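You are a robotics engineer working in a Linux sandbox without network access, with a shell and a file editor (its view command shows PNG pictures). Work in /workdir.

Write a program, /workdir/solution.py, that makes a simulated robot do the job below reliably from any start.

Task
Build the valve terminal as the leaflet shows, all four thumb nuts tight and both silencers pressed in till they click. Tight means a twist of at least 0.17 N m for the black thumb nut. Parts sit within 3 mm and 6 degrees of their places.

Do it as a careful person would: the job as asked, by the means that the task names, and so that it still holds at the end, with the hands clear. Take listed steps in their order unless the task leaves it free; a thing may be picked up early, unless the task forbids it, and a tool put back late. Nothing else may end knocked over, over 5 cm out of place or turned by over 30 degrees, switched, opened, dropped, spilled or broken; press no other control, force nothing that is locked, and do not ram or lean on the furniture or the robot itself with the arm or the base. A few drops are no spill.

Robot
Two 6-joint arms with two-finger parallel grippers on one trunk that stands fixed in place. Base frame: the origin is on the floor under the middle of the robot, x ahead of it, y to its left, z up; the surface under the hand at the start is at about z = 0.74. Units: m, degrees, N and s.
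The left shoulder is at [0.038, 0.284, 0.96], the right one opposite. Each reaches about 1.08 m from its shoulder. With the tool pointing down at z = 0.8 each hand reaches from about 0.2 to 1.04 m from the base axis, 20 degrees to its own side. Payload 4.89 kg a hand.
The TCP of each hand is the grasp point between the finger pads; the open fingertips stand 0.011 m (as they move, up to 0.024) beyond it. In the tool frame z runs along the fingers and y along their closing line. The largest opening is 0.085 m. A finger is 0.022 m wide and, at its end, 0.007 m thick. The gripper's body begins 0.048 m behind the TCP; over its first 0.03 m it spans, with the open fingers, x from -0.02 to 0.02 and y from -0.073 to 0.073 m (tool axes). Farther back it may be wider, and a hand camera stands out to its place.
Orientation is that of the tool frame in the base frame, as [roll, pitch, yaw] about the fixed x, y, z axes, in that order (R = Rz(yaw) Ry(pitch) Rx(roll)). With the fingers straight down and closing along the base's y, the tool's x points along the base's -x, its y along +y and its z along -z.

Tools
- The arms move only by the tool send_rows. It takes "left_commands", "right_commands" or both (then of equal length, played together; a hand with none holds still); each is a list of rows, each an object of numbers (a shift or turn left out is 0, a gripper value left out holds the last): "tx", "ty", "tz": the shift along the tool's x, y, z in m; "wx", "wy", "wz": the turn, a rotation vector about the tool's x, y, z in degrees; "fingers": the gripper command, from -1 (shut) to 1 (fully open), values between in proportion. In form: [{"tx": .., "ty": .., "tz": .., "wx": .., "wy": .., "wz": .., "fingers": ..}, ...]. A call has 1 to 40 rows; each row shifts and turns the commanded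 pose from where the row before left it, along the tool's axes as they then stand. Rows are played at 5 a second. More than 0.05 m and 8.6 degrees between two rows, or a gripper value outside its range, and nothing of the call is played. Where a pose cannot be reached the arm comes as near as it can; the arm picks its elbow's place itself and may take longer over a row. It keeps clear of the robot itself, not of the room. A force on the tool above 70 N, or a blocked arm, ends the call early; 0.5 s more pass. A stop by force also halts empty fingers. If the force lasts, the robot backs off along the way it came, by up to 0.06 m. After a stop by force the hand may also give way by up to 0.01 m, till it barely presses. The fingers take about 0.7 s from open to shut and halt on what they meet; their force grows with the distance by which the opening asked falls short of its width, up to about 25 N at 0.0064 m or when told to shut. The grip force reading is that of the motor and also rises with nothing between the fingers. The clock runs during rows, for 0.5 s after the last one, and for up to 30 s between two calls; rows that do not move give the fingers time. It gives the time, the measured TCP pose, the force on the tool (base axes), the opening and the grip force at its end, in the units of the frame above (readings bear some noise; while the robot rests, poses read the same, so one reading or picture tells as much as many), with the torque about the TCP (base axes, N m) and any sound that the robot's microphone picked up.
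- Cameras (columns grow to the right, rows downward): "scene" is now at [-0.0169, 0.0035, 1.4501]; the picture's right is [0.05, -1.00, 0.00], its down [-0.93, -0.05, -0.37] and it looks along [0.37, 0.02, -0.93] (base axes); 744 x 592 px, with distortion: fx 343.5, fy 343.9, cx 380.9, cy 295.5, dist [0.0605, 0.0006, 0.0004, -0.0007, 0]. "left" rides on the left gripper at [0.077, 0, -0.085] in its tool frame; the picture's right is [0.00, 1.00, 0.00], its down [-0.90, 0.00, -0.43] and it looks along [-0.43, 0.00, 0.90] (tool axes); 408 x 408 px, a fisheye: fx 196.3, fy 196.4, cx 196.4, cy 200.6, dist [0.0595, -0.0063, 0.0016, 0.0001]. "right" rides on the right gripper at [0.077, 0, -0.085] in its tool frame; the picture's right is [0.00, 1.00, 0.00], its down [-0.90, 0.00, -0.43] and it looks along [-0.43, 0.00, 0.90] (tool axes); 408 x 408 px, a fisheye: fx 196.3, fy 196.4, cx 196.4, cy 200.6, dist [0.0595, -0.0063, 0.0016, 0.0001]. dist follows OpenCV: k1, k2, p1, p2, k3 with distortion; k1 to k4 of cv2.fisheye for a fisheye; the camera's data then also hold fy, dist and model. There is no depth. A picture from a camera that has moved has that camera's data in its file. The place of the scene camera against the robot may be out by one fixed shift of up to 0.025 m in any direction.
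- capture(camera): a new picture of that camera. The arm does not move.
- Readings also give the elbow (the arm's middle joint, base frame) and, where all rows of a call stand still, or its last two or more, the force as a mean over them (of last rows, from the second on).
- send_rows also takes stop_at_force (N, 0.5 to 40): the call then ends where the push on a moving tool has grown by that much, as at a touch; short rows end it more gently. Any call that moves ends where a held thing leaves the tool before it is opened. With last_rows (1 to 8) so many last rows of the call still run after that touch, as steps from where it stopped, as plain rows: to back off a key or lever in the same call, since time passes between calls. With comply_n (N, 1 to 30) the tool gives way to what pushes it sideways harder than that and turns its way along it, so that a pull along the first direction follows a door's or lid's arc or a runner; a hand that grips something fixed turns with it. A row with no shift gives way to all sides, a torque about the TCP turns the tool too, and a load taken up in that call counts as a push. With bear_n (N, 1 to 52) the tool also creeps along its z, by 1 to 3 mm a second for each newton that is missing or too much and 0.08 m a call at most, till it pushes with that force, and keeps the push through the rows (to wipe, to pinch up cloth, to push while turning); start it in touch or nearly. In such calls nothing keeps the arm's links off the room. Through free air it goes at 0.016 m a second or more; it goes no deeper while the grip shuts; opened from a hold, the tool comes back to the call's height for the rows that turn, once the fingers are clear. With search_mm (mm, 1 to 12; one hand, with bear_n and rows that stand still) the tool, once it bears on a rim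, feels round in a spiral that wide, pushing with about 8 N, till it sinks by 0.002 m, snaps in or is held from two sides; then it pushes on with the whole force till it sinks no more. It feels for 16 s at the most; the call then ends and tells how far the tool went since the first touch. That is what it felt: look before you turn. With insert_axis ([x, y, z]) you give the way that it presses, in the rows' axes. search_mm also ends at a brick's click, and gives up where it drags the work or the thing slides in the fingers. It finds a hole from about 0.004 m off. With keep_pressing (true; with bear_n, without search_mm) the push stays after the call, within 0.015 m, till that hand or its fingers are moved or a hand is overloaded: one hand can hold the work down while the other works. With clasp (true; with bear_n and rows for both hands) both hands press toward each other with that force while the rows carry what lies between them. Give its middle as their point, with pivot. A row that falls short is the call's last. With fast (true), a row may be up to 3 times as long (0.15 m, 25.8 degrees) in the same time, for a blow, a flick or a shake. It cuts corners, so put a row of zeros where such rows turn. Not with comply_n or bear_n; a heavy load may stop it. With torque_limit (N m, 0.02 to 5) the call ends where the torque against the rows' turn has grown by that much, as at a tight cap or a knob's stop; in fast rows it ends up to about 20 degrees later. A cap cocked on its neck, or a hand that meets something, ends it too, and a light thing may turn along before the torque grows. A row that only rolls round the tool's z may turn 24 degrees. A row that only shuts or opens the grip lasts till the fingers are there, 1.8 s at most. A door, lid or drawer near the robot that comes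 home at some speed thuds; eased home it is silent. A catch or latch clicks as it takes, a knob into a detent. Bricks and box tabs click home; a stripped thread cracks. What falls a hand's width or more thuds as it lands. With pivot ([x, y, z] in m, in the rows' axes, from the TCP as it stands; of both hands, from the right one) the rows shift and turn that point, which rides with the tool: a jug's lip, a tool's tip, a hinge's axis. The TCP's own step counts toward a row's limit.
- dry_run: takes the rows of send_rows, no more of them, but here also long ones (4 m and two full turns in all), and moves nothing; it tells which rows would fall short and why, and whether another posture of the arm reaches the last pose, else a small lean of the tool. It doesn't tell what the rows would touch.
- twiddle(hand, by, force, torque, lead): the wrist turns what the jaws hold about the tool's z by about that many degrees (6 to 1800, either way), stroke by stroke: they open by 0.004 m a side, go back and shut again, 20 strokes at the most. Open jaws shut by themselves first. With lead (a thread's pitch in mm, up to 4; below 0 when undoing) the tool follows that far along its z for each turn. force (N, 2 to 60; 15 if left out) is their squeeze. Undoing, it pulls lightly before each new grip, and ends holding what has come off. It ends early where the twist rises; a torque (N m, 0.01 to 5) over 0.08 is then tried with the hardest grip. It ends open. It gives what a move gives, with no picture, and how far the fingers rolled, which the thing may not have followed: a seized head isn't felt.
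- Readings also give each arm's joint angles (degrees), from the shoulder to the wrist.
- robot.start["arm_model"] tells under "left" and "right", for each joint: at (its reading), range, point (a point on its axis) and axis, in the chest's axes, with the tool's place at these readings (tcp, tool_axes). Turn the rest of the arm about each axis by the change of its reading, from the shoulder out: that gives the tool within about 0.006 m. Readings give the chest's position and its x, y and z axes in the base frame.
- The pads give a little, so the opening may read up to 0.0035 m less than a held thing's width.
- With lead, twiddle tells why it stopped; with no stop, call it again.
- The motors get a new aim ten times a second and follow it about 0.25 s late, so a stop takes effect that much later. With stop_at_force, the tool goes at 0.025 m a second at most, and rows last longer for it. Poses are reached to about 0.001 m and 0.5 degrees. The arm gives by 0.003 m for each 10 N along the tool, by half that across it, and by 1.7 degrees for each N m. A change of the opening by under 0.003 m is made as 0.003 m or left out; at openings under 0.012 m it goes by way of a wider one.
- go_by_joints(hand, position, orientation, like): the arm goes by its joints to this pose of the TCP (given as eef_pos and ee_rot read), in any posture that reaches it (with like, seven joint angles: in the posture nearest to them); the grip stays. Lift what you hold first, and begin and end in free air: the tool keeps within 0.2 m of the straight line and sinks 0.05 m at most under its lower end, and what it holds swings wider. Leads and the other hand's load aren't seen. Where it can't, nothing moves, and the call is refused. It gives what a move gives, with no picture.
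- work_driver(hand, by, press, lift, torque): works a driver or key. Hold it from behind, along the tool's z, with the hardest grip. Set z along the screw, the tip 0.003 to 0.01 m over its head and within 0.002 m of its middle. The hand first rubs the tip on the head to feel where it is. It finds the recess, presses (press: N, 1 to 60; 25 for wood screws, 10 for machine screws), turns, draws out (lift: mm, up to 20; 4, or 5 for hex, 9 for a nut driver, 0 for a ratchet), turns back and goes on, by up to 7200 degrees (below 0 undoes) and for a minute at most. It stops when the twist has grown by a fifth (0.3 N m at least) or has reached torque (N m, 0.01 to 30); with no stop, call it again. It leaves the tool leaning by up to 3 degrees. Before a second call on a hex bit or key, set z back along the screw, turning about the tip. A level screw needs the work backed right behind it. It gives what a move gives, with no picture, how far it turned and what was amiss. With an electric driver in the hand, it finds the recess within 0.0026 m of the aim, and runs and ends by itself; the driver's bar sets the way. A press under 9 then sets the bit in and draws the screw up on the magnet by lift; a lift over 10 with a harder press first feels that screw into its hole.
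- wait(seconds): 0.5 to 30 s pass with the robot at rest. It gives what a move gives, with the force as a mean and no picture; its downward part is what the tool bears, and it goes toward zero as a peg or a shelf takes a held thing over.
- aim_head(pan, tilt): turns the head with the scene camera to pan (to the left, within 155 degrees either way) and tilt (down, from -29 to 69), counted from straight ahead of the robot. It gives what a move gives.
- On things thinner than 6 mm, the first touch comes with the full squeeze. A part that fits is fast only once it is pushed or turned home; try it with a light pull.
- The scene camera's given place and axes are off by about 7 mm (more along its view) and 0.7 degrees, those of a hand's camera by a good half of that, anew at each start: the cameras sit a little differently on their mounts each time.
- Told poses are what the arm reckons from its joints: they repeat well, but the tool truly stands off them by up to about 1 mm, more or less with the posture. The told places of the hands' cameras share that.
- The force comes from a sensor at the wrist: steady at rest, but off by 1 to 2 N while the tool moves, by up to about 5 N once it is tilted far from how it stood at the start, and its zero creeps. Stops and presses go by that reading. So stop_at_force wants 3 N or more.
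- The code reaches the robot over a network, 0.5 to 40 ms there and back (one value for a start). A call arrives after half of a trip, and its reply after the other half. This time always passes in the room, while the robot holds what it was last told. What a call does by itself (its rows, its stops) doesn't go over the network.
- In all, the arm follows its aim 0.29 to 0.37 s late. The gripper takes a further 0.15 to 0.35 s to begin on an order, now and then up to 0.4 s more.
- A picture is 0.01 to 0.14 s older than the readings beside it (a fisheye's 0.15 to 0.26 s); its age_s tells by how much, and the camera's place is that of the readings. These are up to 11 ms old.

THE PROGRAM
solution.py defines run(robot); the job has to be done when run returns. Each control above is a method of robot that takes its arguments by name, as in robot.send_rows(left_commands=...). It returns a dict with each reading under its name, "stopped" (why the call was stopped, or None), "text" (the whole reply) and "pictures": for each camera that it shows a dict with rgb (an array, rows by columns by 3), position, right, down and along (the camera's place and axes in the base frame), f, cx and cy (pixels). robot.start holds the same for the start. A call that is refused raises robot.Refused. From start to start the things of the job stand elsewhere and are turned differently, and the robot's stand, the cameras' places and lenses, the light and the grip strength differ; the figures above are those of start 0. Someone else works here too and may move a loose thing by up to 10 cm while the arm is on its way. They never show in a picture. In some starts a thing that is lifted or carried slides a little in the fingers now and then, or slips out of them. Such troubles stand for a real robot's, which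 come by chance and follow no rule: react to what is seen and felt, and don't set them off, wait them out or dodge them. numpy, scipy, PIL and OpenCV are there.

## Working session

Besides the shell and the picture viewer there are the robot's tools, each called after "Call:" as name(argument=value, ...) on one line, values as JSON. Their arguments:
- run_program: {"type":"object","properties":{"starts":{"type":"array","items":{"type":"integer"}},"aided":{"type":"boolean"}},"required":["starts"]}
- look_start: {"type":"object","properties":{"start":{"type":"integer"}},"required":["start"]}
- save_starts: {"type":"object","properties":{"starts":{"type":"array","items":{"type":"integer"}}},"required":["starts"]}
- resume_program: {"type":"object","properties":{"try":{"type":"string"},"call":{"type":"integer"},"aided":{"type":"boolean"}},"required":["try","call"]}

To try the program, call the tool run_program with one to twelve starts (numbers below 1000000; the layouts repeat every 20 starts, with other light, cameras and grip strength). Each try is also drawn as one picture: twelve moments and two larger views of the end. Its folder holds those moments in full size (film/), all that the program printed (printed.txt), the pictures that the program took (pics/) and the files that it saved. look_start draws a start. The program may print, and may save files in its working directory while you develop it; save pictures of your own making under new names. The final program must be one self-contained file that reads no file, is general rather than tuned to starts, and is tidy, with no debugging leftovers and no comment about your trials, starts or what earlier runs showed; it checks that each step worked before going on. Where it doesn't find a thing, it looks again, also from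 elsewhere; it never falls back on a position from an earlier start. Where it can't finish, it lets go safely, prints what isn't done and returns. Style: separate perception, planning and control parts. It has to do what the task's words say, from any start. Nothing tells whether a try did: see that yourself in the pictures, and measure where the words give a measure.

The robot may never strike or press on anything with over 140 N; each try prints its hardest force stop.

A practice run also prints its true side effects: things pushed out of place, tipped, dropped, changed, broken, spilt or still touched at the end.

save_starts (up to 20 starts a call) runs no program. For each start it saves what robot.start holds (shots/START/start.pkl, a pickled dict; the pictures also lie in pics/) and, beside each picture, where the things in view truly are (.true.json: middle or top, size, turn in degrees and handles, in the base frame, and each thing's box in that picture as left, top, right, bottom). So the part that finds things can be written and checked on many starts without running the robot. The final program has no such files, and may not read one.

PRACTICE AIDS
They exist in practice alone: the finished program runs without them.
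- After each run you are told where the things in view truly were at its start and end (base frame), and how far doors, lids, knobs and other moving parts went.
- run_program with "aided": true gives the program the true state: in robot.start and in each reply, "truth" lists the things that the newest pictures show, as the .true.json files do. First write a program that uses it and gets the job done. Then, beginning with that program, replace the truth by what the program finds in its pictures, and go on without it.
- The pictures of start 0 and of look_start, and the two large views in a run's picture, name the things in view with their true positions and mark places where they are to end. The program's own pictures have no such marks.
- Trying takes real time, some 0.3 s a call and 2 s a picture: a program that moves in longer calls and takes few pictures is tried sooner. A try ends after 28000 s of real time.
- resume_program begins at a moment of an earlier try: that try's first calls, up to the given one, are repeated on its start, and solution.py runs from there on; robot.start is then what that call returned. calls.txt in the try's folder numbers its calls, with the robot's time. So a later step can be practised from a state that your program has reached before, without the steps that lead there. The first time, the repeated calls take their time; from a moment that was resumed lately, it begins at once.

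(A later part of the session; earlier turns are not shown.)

View /workdir/tmp/a.png

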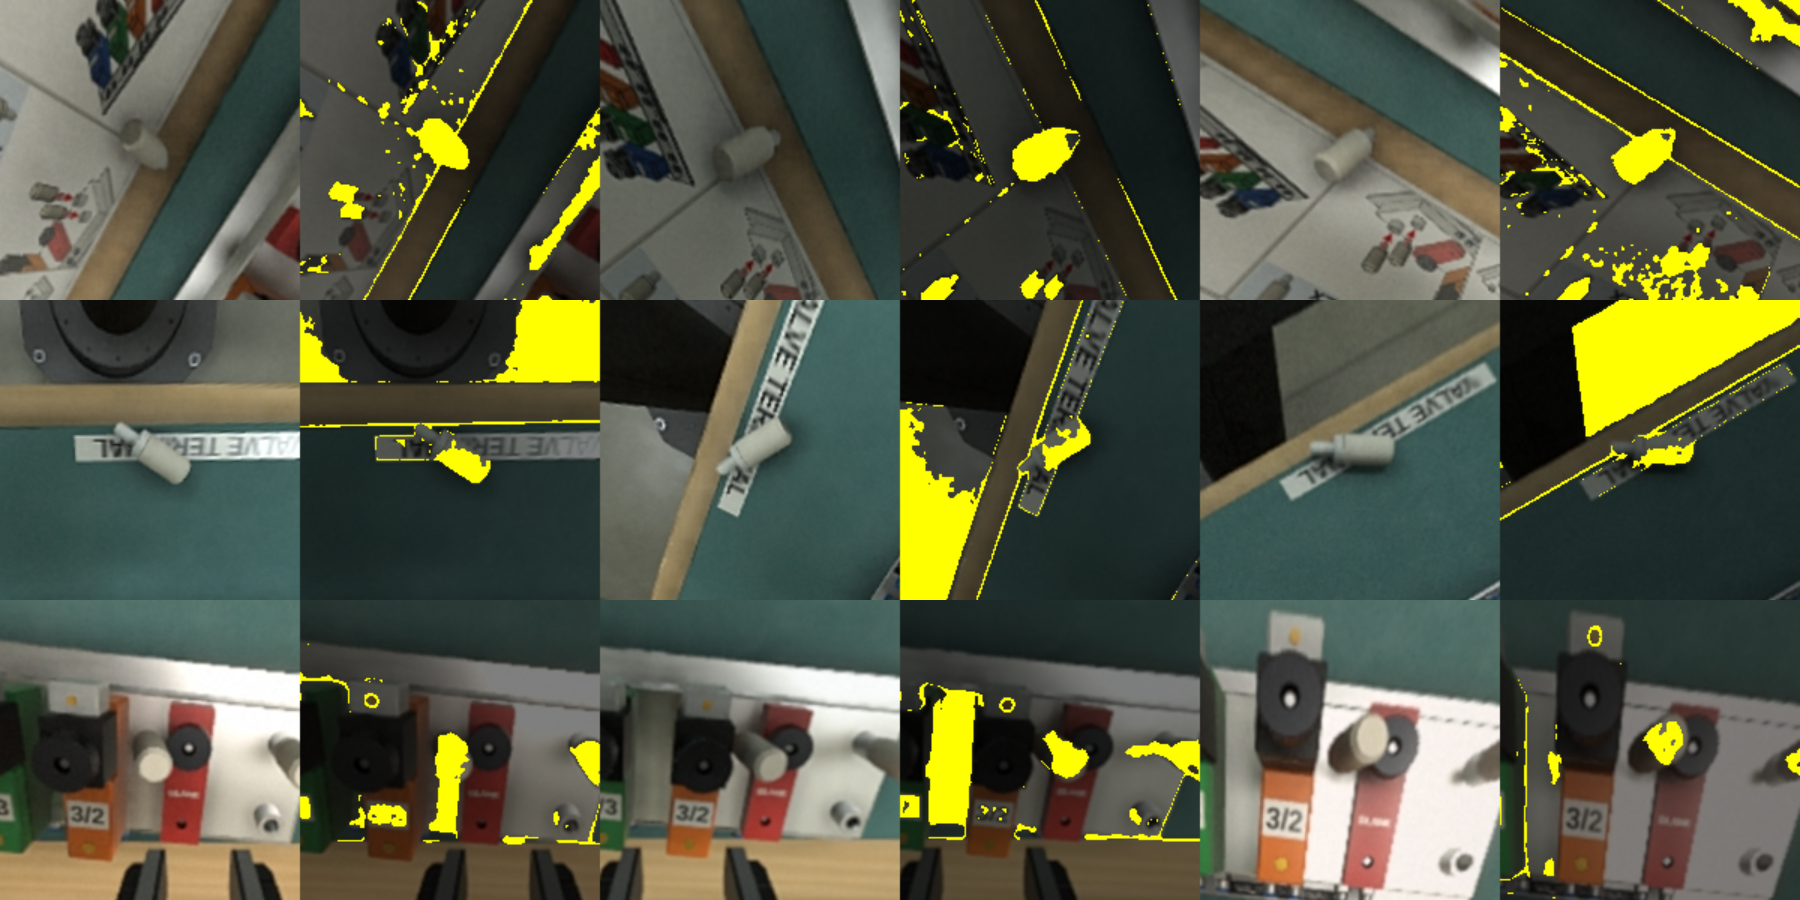

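```bash
cd /workdir/dev; ls src; wc -l src/*; diff -r src /workdir/tmp/src_v24 && echo same
```

```text
a_geom.py
b_shapes.py
c_things.py
d_picture.py
e_survey.py
f_fixtures.py
g_bench.py
k_arm.py
l_space.py
m_grasps.py
p_hand.py
q_job.py
   111 src/a_geom.py
   123 src/b_shapes.py
   156 src/c_things.py
   206 src/d_picture.py
   276 src/e_survey.py
    56 src/f_fixtures.py
   171 src/g_bench.py
    70 src/k_arm.py
   104 src/l_space.py
   206 src/m_grasps.py
   167 src/p_hand.py
   537 src/q_job.py
  2183 total
same
```

```bash
cd /workdir/dev; cat src/d_picture.py src/e_survey.py
```

```text
# =====================================================================================
# Perception
# =====================================================================================

class Camera:
    """A lens, its place on its carrier, and the colour that the mat has in its pictures."""

    FISHEYE_FIELD = 231

    def __init__(self, data, mount):
        self.mount, self.teal = mount, self.mat_colour(data["rgb"])
        height, width = data["rgb"].shape[:2]
        lens = np.array([[data["f"], 0, data["cx"]], [0, data["fy"], data["cy"]], [0, 0, 1]])
        fisheye = data["model"] == "fisheye"
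        self.size = (640, 640) if fisheye else (width, height)
        self.focal = data["f"] * (1.1 if fisheye else 1)
        self.centre = np.array(self.size) / 2
        straight = np.array([[self.focal, 0, self.centre[0]], [0, self.focal, self.centre[1]], [0, 0, 1]])
        self.maps = (cv2.fisheye if fisheye else cv2).initUndistortRectifyMap(
            lens, np.array(data["dist"], float), np.eye(3), straight, self.size, cv2.CV_32FC1)
        u, v = self.maps
        self.field = (u > 2) & (u < width - 3) & (v > 2) & (v < height - 3)
        if fisheye:
            self.field &= np.hypot(u - data["cx"], v - data["cy"]) < self.FISHEYE_FIELD

    @staticmethod
    def mat_colour(rgb):
        colours = cv2.blur(rgb, (5, 5)).reshape(-1, 3).astype(np.float32)
        red, green, blue = colours.T
        teal = (green > 35) & (red < 0.8 * green) & (red > 0.5 * green) & (abs(blue - 0.96 * green) < 0.16 * green)
        return np.median(colours[teal], axis=0) if teal.sum() > 300 else np.float32((64, 94, 90))


class Picture:
    """An undistorted picture. The carrier is the pose of what the camera rides on."""

    def __init__(self, rgb, camera, carrier, hand=None):
        self.camera, self.carrier = camera, carrier
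        self.rgb = cv2.remap(rgb.astype(np.float32), *camera.maps, cv2.INTER_CUBIC)
        self.clear = camera.field.copy()
        if hand:
            self.clear &= ~self.mask(carrier, hand.hull[:-1], grow=3)

    @property
    def pose(self):
        return self.carrier @ self.camera.mount

    @property
    def eye(self):
        return self.pose[:3, 3]

    def pixels(self, local):
        return local[..., :2] / np.maximum(local[..., 2:], 0.002) * self.camera.focal + self.camera.centre

    def project(self, points):
        return self.pixels(carry(inverse(self.pose), points))

    @staticmethod
    def read(image, pixels):
        """The values of an image at a list of pixels; zero outside."""
        column, row = np.round(pixels).astype(int).T
        inside = (column >= 0) & (column < image.shape[1]) & (row >= 0) & (row < image.shape[0])
        values = np.zeros((len(pixels),) + image.shape[2:], image.dtype)
        values[inside] = image[row[inside], column[inside]]
        return values

    def outlines(self, frame, solids):
        """For each solid the pixels whose convex hull it covers."""
        into = inverse(self.pose) @ frame
        for solid in solids:
            corners = carry(into, solid.corners)
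            depth = corners[:, 2:] - 0.01
            if depth.min() < 0:
                ahead = depth[:, 0] > 0
                share = depth[ahead, None] / (depth[ahead, None] - depth[~ahead])
                cuts = corners[ahead, None] * (1 - share) + corners[~ahead] * share
                corners = np.vstack([corners[ahead], *cuts])
            yield self.pixels(corners)

    def mask(self, frame, solids, grow=0):
        """The pixels that these solids cover, grown by so many pixels."""
        canvas = np.zeros(self.clear.shape, np.uint8)
        for outline in self.outlines(frame, solids):
            fill(canvas, outline, 1)
        spread = cv2.dilate if grow > 0 else cv2.erode
        return spread(canvas, np.ones((3, 3), np.uint8), iterations=abs(grow)) > 0

    def relief(self, body):
        """For each pixel, at what level its line of sight meets the body; 0 where it does not, or only low down."""
        canvas, layers = np.zeros(self.clear.shape, np.uint8), []
        for solid in body.shape.hull:
            points = carry(body.pose, np.vstack([solid.corners, solid.points]))
            levels, local = level_of(points), carry(inverse(self.pose), points)
            pixels, ahead = self.pixels(local), local[:, 2] > 0.01
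            layers += [(level, pixels[ahead & (levels >= level)]) for level in range(15, 160, 3)
                       if levels.min() - 3 < level < levels.max()]
        for level, pixels in sorted(layers, key=lambda layer: layer[0]):
            fill(canvas, pixels, level)
        return canvas

    def paints(self):
        """For each paint, how much each pixel looks like it, from -100 to 100.

        Bare mat and wood speak fully against a paint; other things less, as they may stand in front."""
        colour = cv2.GaussianBlur(self.rgb, (0, 0), 0.8).clip(0) / self.camera.teal * np.float32((0.63, 0.9, 0.9))
        red, green, blue = cv2.split(np.log(colour + 0.05))
        warm, cold, light = red - green, blue - green, np.log(colour.mean(axis=2) + 0.05)
        tint, hue = np.hypot(warm, cold), 0.55 * warm + cold
        margins = {
            "teal": [(0.17 - np.hypot(warm + 0.35, cold)) / 0.07, (light + 1) / 0.2],
            "wood": [(0.14 - np.hypot(warm - 0.15, cold + 0.3)) / 0.06, (light + 0.8) / 0.2],
            "blue": [(cold - 0.26) / 0.12],
            "green": [(-cold - 0.21) / 0.09, (-warm - 0.18) / 0.1],
            "orange": [(warm - 0.36) / 0.1, -hue / 0.08],
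            "red": [(warm - 0.3) / 0.12, hue / 0.08],
            "yellow": [(-cold - 0.15) / 0.1, (warm + 0.15) / 0.1, (0.4 - warm) / 0.1],
            "black": [np.maximum((0.19 - tint) / 0.07, (-light - 1.1 - np.maximum(tint, 2.5 * tint - 0.6)) / 0.2),
                      (0.1 - light) / 0.5],
            "grey": [(0.21 - tint) / 0.07, (light + 0.62) / 0.2]}
        paints = {paint: np.min(rules, axis=0).clip(-1, 1) for paint, rules in margins.items()}
        paints["black"] = cv2.dilate(paints["black"], np.ones((3, 3), np.uint8))
        floor = -0.3 - 0.7 * np.maximum(paints["teal"], paints["wood"]).clip(0)
        paints = {paint: (100 * np.maximum(likeness, floor) * self.clear).astype(np.int8)
                  for paint, likeness in paints.items()}
        return {**paints, "print": paints["grey"], "lettering": paints["red"]}


def level_of(points):
    """Heights above the table in mm."""
    return (points[..., 2] - TABLE_HEIGHT) / MM


def fill(canvas, pixels, value):
    if len(pixels):
        cv2.fillConvexPoly(canvas, cv2.convexHull((pixels * 4 + 0.5).astype(np.int32)), value, shift=2)


def visible_edges(body, picture, others):
    """Points on the edges of a body that the picture shows, and the edges' directions."""
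    eye = carry(inverse(body.pose), picture.eye)
    points, tangents = [], []
    for solid in body.shape.solids:
        one, other = np.sum(solid.faces * (solid.points - eye), axis=2) < 0
        seen = np.where(solid.smooth, one ^ other, one | other) & solid.sharp
        points.append(carry(body.pose, solid.points[seen]))
        tangents.append(solid.tangents[seen] @ body.pose[:3, :3].T)
    points, tangents = np.vstack(points), np.vstack(tangents)
    seen = picture.read(picture.clear, picture.project(points))
    for blocker in [body, *others]:
        seen &= ~blocker.hides(picture.eye, points)
    return points[seen], tangents[seen]


def find_edges(picture, pixels, normals, reach):
    """How far along each normal the nearest strong step in colour lies, and a weight for it."""
    steps = np.arange(-reach - 1.5, reach + 1.51, 0.5)
    line = pixels[:, None] + steps[None, :, None] * normals[:, None]
    beside = (normals[:, None, ::-1] * (1, -1))
    profile = sum(cv2.remap(picture.rgb, (line + k * beside).astype(np.float32), None, cv2.INTER_CUBIC)
                  for k in (-1, 0, 1)) / 3
    rise, steps = np.linalg.norm(profile[:, 4:] - profile[:, :-4], axis=2), steps[2:-2]
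    peak = (rise * np.exp(-0.5 * (steps / reach) ** 2))[:, 1:-1].argmax(axis=1) + 1
    before, top, after = (rise[np.arange(len(peak)), peak + k] for k in (-1, 0, 1))
    nudge = 0.5 * (before - after) / np.minimum(before - 2 * top + after, -1e-6)
    return steps[peak] + 0.5 * nudge.clip(-1, 1), np.clip((top - 7) / 22, 0, 1) * (abs(nudge) < 1)


def fit_edges(body, pictures, others, slack, axes=np.eye(3), reach=4, calibrate=False):
    """Move a body till its edges lie on those in the pictures.

    slack tells how far it may be expected to shift along and turn about the axes.  With calibrate,
    the mount of the pictures' camera is corrected too.  Gives the share of the edges that agree."""
    stiffness = 1 / np.r_[slack, [0.003] * 3, [0.4] * 3] ** 2
    total, share = np.zeros(12), 0.0
    for reach in [reach] * 3 + [max(2, reach / 2)] * 2 + [1.5] * 2:
        rows, middle = [], body.middle
        for picture in pictures:
            points, tangents = visible_edges(body, picture, others)
            if not len(points):
                continue
            pixels = picture.project(points)
            normals = unit(picture.project(points + tangents * 1e-4) - pixels)[:, ::-1] * (1, -1)
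            pull = np.stack([np.sum((picture.project(points + axis * 1e-5) - pixels) * normals, axis=1) / 1e-5
                             for axis in np.eye(3)], axis=1)
            lens = -picture.pose[:3, :3] * calibrate
            rows.append(np.c_[pull @ axes, np.radians(np.cross(points - middle, pull)) @ axes,
                              pull @ lens, np.radians(np.cross(points - picture.eye, pull)) @ lens,
                              np.transpose(find_edges(picture, pixels, normals, reach))])
        if not rows:
            return 0.0
        slopes, misses, strengths = np.split(np.vstack(rows), [12, 13], axis=1)
        step = np.zeros((12, 1))
        for _ in range(5):
            weighted = slopes * strengths / (1 + ((misses - slopes @ step) / (0.25 * reach)) ** 2)
            step = np.linalg.solve(weighted.T @ slopes + np.diag(stiffness),
                                   weighted.T @ misses - (stiffness * total)[:, None])
        shift, turn, mount_shift, mount_turn = step.reshape(4, 3)
        body.pose = body.moved(axes @ shift, axes @ turn).pose
        if calibrate:
            pictures[0].camera.mount = pictures[0].camera.mount @ pose(mount_shift, spin(mount_turn))
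        total += step.ravel()
        share = np.mean((strengths > 0.1) & (abs(misses) < 0.8))
    return share


def climb(rate, steps, halvings):
    """The change, in multiples of the steps and of their halves, that a rating likes best."""
    change = np.zeros(len(steps))
    best = rate(change)
    for level in range(halvings + 1):
        for _ in range(12):
            before = best
            for step in np.diag(steps)[np.nonzero(steps)] / 2 ** level:
                for trial in (change + step, change - step):
                    value = rate(trial)
                    if value > best:
                        best, change = value, trial
                        break
            if best == before:
                break
    return change


class Survey:
    """The paint in some pictures that no known thing accounts for, and the relief of the known things.

    What is matched to the paint should not sink into the body firm."""

    def __init__(self, pictures, firm=None):
        self.firm, self.beyond = firm, {}
        self.paints = {picture: dict(picture.paints) for picture in pictures}
        self.reliefs = {picture: np.zeros(picture.clear.shape, np.uint8) for picture in pictures}

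    def cancel(self, picture, mask, paints):
        maps = self.paints[picture]
        for paint in paints:
            maps[paint] = np.where(mask & (maps[paint] > 0), 0, maps[paint])

    def confine(self, frame):
        """Disregard what lies beyond the work area: the floor, the wall and the neighbours' benches."""
        for picture in self.paints:
            self.beyond[picture] = ~picture.mask(frame, [WORK_AREA])
            self.cancel(picture, self.beyond[picture], ("black", "grey", "print"))

    def explain(self, body, grow=2):
        for picture, maps in self.paints.items():
            relief = self.reliefs[picture] = np.maximum(self.reliefs[picture], picture.relief(body))
            for paint in {solid.paint for solid in body.shape.solids}:
                solids = [solid for solid in body.shape.solids if solid.paint == paint]
                top = max(level_of(carry(body.pose, solid.corners)).max() for solid in solids)
                shown = relief <= top if paint == "print" else picture.paints[paint] > 0
                self.cancel(picture, picture.mask(body.pose, solids, grow) & shown, list(maps))

    def shows(self, picture, points):
        """Which of the points a picture has in view, with no known thing in front of them."""
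        pixels = picture.project(points)
        return picture.read(picture.clear, pixels) & (picture.read(self.reliefs[picture], pixels) <= level_of(points))

    def views(self, point, count):
        """The nearest pictures that show the point."""
        seeing = [picture for picture in self.paints if self.shows(picture, point[None])[0]]
        return sorted(seeing, key=lambda picture: np.linalg.norm(picture.eye - point))[:count]

    def hidden(self, body, picture, window=np.s_[:]):
        """The pixels at which a known thing would stand in front of the body."""
        return self.reliefs[picture][window] > max(0, level_of(carry(body.pose, body.shape.corners)).max())

    def match(self, body, picture):
        """How many pixels speak for the body standing there, less those that speak against it."""
        eye = carry(inverse(body.pose), picture.eye)
        solids = sorted(body.shape.hull, key=lambda solid: -np.sum((solid.middle - eye) ** 2))
        solids += [solid for solid in body.shape.solids if solid.mark and solid.lid @ (eye - solid.middle) > 0]
        outlines = list(picture.outlines(body.pose, solids))
        pixels = np.vstack(outlines)
        if not len(pixels):
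            return 0.0
        low, high = (np.clip(corner, 0, picture.camera.size).astype(int)
                     for corner in (pixels.min(axis=0), pixels.max(axis=0) + 2))
        if np.any(high <= low):
            return 0.0
        canvas = np.zeros((high - low)[::-1], np.uint8)
        numbers = {solid.paint: number for number, solid in enumerate(solids, 1)}
        for solid, outline in zip(solids, outlines):
            fill(canvas, outline - low, numbers[solid.paint])
        window = np.s_[low[1]:high[1], low[0]:high[0]]
        canvas[self.hidden(body, picture, window)] = 0
        return sum(cv2.sumElems(self.paints[picture][paint][window] * (canvas == number))[0]
                   for paint, number in numbers.items()) / 100

    def rate(self, body, pictures=None):
        total = sum(self.match(body, picture) for picture in pictures or self.paints)
        if self.firm:
            depth = -self.firm.shape.distance(carry(inverse(self.firm.pose) @ body.pose, body.shape.skin), 0)
            total -= abs(total) * max(0, depth / MM - 1.5) / 8
        return total

    def adjust(self, body, steps, halvings, pictures=None, axes=np.eye(3)):
        """The body moved, in steps along and about the axes, to where it matches best."""
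        moved = lambda change: body.moved(axes @ change[:3], axes @ change[3:])
        return moved(climb(lambda change: self.rate(moved(change), pictures), steps, halvings))

    def place(self, guesses, steps, halvings=3, tries=3):
        """The best match near one of the guesses."""
        guesses = sorted(guesses, key=self.rate, reverse=True)[:tries]
        return max((self.adjust(guess, steps, halvings) for guess in guesses), key=self.rate)

    def quality(self, body, pictures, if_hidden=0.0):
        """From 1 for a clean match down to 0, also where the same paint goes on all round."""
        area, hidden, around = 1, 0, []
        for picture in pictures:
            inner, near, far = (picture.mask(body.pose, body.shape.hull, grow) & picture.clear for grow in (0, 3, 7))
            area += inner.sum() - 0.7 * np.sum(inner & self.beyond.get(picture, False))
            hidden += np.sum(inner & self.hidden(body, picture))
            around += list(self.paints[picture][body.shape.solids[0].paint][far & ~near] > 0)
        return (self.rate(body, pictures) + if_hidden * hidden) / area - np.mean(around or [0])


def lying(kind, up, yaw, point, ground):
    """A part lying at that point with its direction up pointing upward."""
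    rotation = spin(Z * yaw) @ spin(swing(up, Z))
    frame = pose(point - rotation @ kind.shape.middle, rotation)
    return Part(kind.shape, shifted(frame, Z * (ground - carry(frame, kind.shape.corners)[:, 2].min())), kind)


class Terrain:
    """The height of what a loose part may rest on, in cells over the work area."""

    CELL = 0.004

    def __init__(self, frame, bodies):
        self.frame, self.low = frame, WORK_AREA.corners.min(axis=0)[:2]
        self.supports = [Body(TABLE, frame), *bodies]
        u, v = np.meshgrid(*(np.arange(a, b, self.CELL) for a, b in zip(self.low, WORK_AREA.corners.max(axis=0))))
        self.heights = np.full(u.shape, TABLE_HEIGHT, np.float32)
        broad = [carry(body.pose, solid.corners) for body in self.supports for solid in body.shape.hull
                 if np.ptp(solid.corners, axis=0)[:2].min() > 0.022]
        for corners in sorted(broad, key=lambda corners: corners[:, 2].max()):
            fill(self.heights, self.cells(corners), corners[:, 2].max())
        self.points = carry(frame, np.stack([u, v, 0 * u], axis=-1))
        self.points[..., 2] = self.heights

    def cells(self, points):
        return (carry(inverse(self.frame), points)[..., :2] - self.low) / self.CELL

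    def height(self, point):
        return Picture.read(self.heights, self.cells([point]))[0]

    def is_raised(self, point):
        return self.height(point) > MANIFOLD_TOP - 0.005

    def around(self, point):
        return Picture.read(self.heights, self.cells(point + 0.02 * np.array([X, Y, -X, -Y])))

    def uneven(self, point):
        return np.ptp(self.around(point)) > 0.002

    def grounds(self, point):
        """The heights on which a part at that point may rest: what is below it, and a ledge beside it."""
        below, ledge = self.height(point), self.around(point).max()
        return (below, ledge) if ledge > max(below, MANIFOLD_TOP) + 0.01 else (below,)

    def gap(self, body):
        """How far a body is from just touching its support."""
        return abs(min(body.distance(support, 0.02) for support in self.supports))


FLAT = np.array([0.006, 0.006, 0.004, 0, 0, 12])
FREE = np.array([0.003, 0.003, 0.003, 8, 8, 8])
SHIFT = np.array([0.003, 0.003, 0.004, 0, 0, 0])


def likely_poses(survey, terrain, kind, point, pictures):
    """Ways for a part of this kind to lie at about that point."""
    rate = lambda part: survey.rate(part, pictures)
    for halvings in (0, 1):
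        guesses = []
        for up, ground in itertools.product(kind.rests, terrain.grounds(point)):
            yaws = [0] if kind.round and up[2] else range(0, 360, 20)
            guesses += sorted((lying(kind, up, yaw, point, ground) for yaw in yaws), key=rate)[-1 - halvings:]
        flat = sorted((survey.adjust(guess, FLAT, halvings, pictures) for guess in guesses), key=rate)
        point = flat[-1].middle
    flat = [survey.adjust(part, FLAT / 4, 1, pictures) for part in flat[-4:]]
    tilted = [survey.adjust(part, FREE, 2, pictures) for part in flat]
    if kind is SOLENOID and terrain.is_raised(point):  # its grey plug does not stand out against the metal
        block = pose(COIL.hull[0].middle)
        turns = [pose(rotation=turn) for turn in Rotation.create_group("O").as_matrix() if turn[:, 2].sum() > 0]
        tilted += [replace(part, pose=part.pose @ block @ turn @ inverse(block))
                   for part in (flat[-1], tilted[-1]) for turn in turns]
    if kind.slants and terrain.uneven(point):
        slanted = (lying(kind, spin(Y * slant) @ Z, yaw, point, terrain.height(point))
                   for slant in (90, *kind.slants) for yaw in range(0, 360, 30))
        tilted += sorted((survey.adjust(part, SHIFT, 1, pictures) for part in slanted), key=rate)[-24:]
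    return flat + tilted


MARK_COLOURS = {"black": (-0.5, -0.5, -0.5), "yellow": (1.5, 0, -1.5), "lettering": (-1, 1, 0)}


def mark_evidence(part, pictures):
    """Above zero where the holes, the lamp and the lettering show at their places; below where they fail to."""
    total = 0.0
    for picture, mark in itertools.product(pictures, part.shape.solids):
        middle = carry(part.pose, mark.middle)
        sight = picture.eye - middle
        facing = part.pose[:3, :3] @ mark.lid @ unit(sight)
        if not mark.mark or mark.paint not in MARK_COLOURS or facing < 0.3 or part.hides(picture.eye, middle):
            continue
        radius = np.ptp(mark.corners, axis=0)[:2].min() / 2
        rim = mark.corners - mark.middle
        inner, outer = (picture.project(carry(part.pose, mark.middle + offsets))
                        for offsets in (rim / 3, rim + unit(rim) * radius * 0.8))
        if picture.read(picture.clear, outer).all():
            inside, outside = (np.log(np.median(picture.read(picture.rgb, pixels), axis=0).clip(0) + 6)
                               for pixels in (inner, outer))
            contrast = (inside - outside) @ MARK_COLOURS[mark.paint]
            total += np.clip(contrast - 0.15, -0.15, 0.3) * facing / (sight @ sight)
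    return total / sum(1 / np.sum((picture.eye - part.middle) ** 2) for picture in pictures)


def is_level(part, tolerance=0.8):
    """Whether a part lies as it would on a flat surface."""
    slopes = np.degrees(np.arcsin(abs(part.pose[2, :3]).clip(0, 1)))
    return slopes.max() > 90 - tolerance or (part.kind.round and slopes[2] < tolerance)


def best_pose(survey, terrain, candidates, pictures, others):
    """The candidate, or its twin, that agrees best with the paint, the edges, the marks and the support."""
    candidates = sorted(candidates, key=lambda part: survey.rate(part, pictures), reverse=True)
    most, merits = max(1, survey.rate(candidates[0], pictures)), {}
    trust_in_edges = 2.5 if terrain.is_raised(candidates[0].middle) else 1
    for part in candidates:
        if merits and survey.rate(part, pictures) < 0.7 * most:
            break
        level = is_level(part) and not (part.kind.slants and terrain.uneven(part.middle) and abs(part.pose[2, 2]) < 0.5)
        tilt = 0.05 if level else 10
        agreement = fit_edges(part, pictures, others, [0.003, 0.003, 0.003, tilt, tilt, 8], reach=3)
        merit = (survey.rate(part, pictures) / most + trust_in_edges * agreement - 0.08 * (not level)
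                 - 0.04 * max(0, terrain.gap(part) / MM - 1.5))
        for twin in [part] + [part.moved(0, part.pose[:3, :3] @ axis * 180) for axis in part.kind.twins]:
            merits[twin] = merit + 0.6 * mark_evidence(twin, pictures) + 0.02 * twin.pose[2, 2]
    part = max(merits, key=merits.get)
    if part.kind.round:
        part.pose = part.pose @ turned(Z * (heading(part.pose[2, :3]) - 90))
    part.quality = survey.quality(part, pictures)
    return part


def find_parts(survey, terrain, others, near=None, hints=()):
    """The loose parts that the pictures show, if wished only those near a point. Hints are poses worth trying."""
    found = []
    probes = terrain.points[None] + np.array([0.009, 0.024])[:, None, None, None] * Z
    pixels = {picture: picture.project(probes.reshape(-1, 3)) for picture in survey.paints}
    shown = {picture: survey.shows(picture, probes.reshape(-1, 3)) for picture in pixels}
    seen = np.sum(list(shown.values()), axis=0)
    for paints in (["blue"], ["green"], ["orange"], ["red"], ["black", "grey"]):
        untried = (seen >= min(2, len(pixels))).reshape(probes.shape[:3])
        if near is not None:
            untried &= np.linalg.norm((probes - near)[..., :2], axis=-1) < 0.16
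        for _ in range(20):
            votes = sum(np.max([picture.read(survey.paints[picture][paint], where) for paint in paints], axis=0) / 100
                        * shown[picture] for picture, where in pixels.items())
            votes = (votes / np.maximum(seen, 1)).reshape(untried.shape).clip(-0.2)
            peaks = sum(share * ndimage.gaussian_filter(votes, (0, blur, blur)) for share, blur in ((1, 1.2), (0.5, 4)))
            cell = np.unravel_index((peaks * untried).argmax(), peaks.shape)
            if not untried[cell] or peaks[cell] < 0.25:
                break
            untried &= np.linalg.norm((probes - probes[cell])[..., :2], axis=-1) > 0.018
            pictures = survey.views(probes[cell], 4)
            if not pictures:
                continue
            candidates = [part for kind in KINDS if kind.paint in paints
                          for part in likely_poses(survey, terrain, kind, probes[cell], pictures)]
            candidates += [replace(hint) for hint in hints
                           if hint.kind.paint in paints and np.linalg.norm(hint.middle - probes[cell]) < 0.04]
            part = best_pose(survey, terrain, candidates, pictures, others + found)
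            if part.quality > (0.22 if terrain.is_raised(part.middle) else 0.3):
                found.append(part)
                survey.explain(part)
    return found
```

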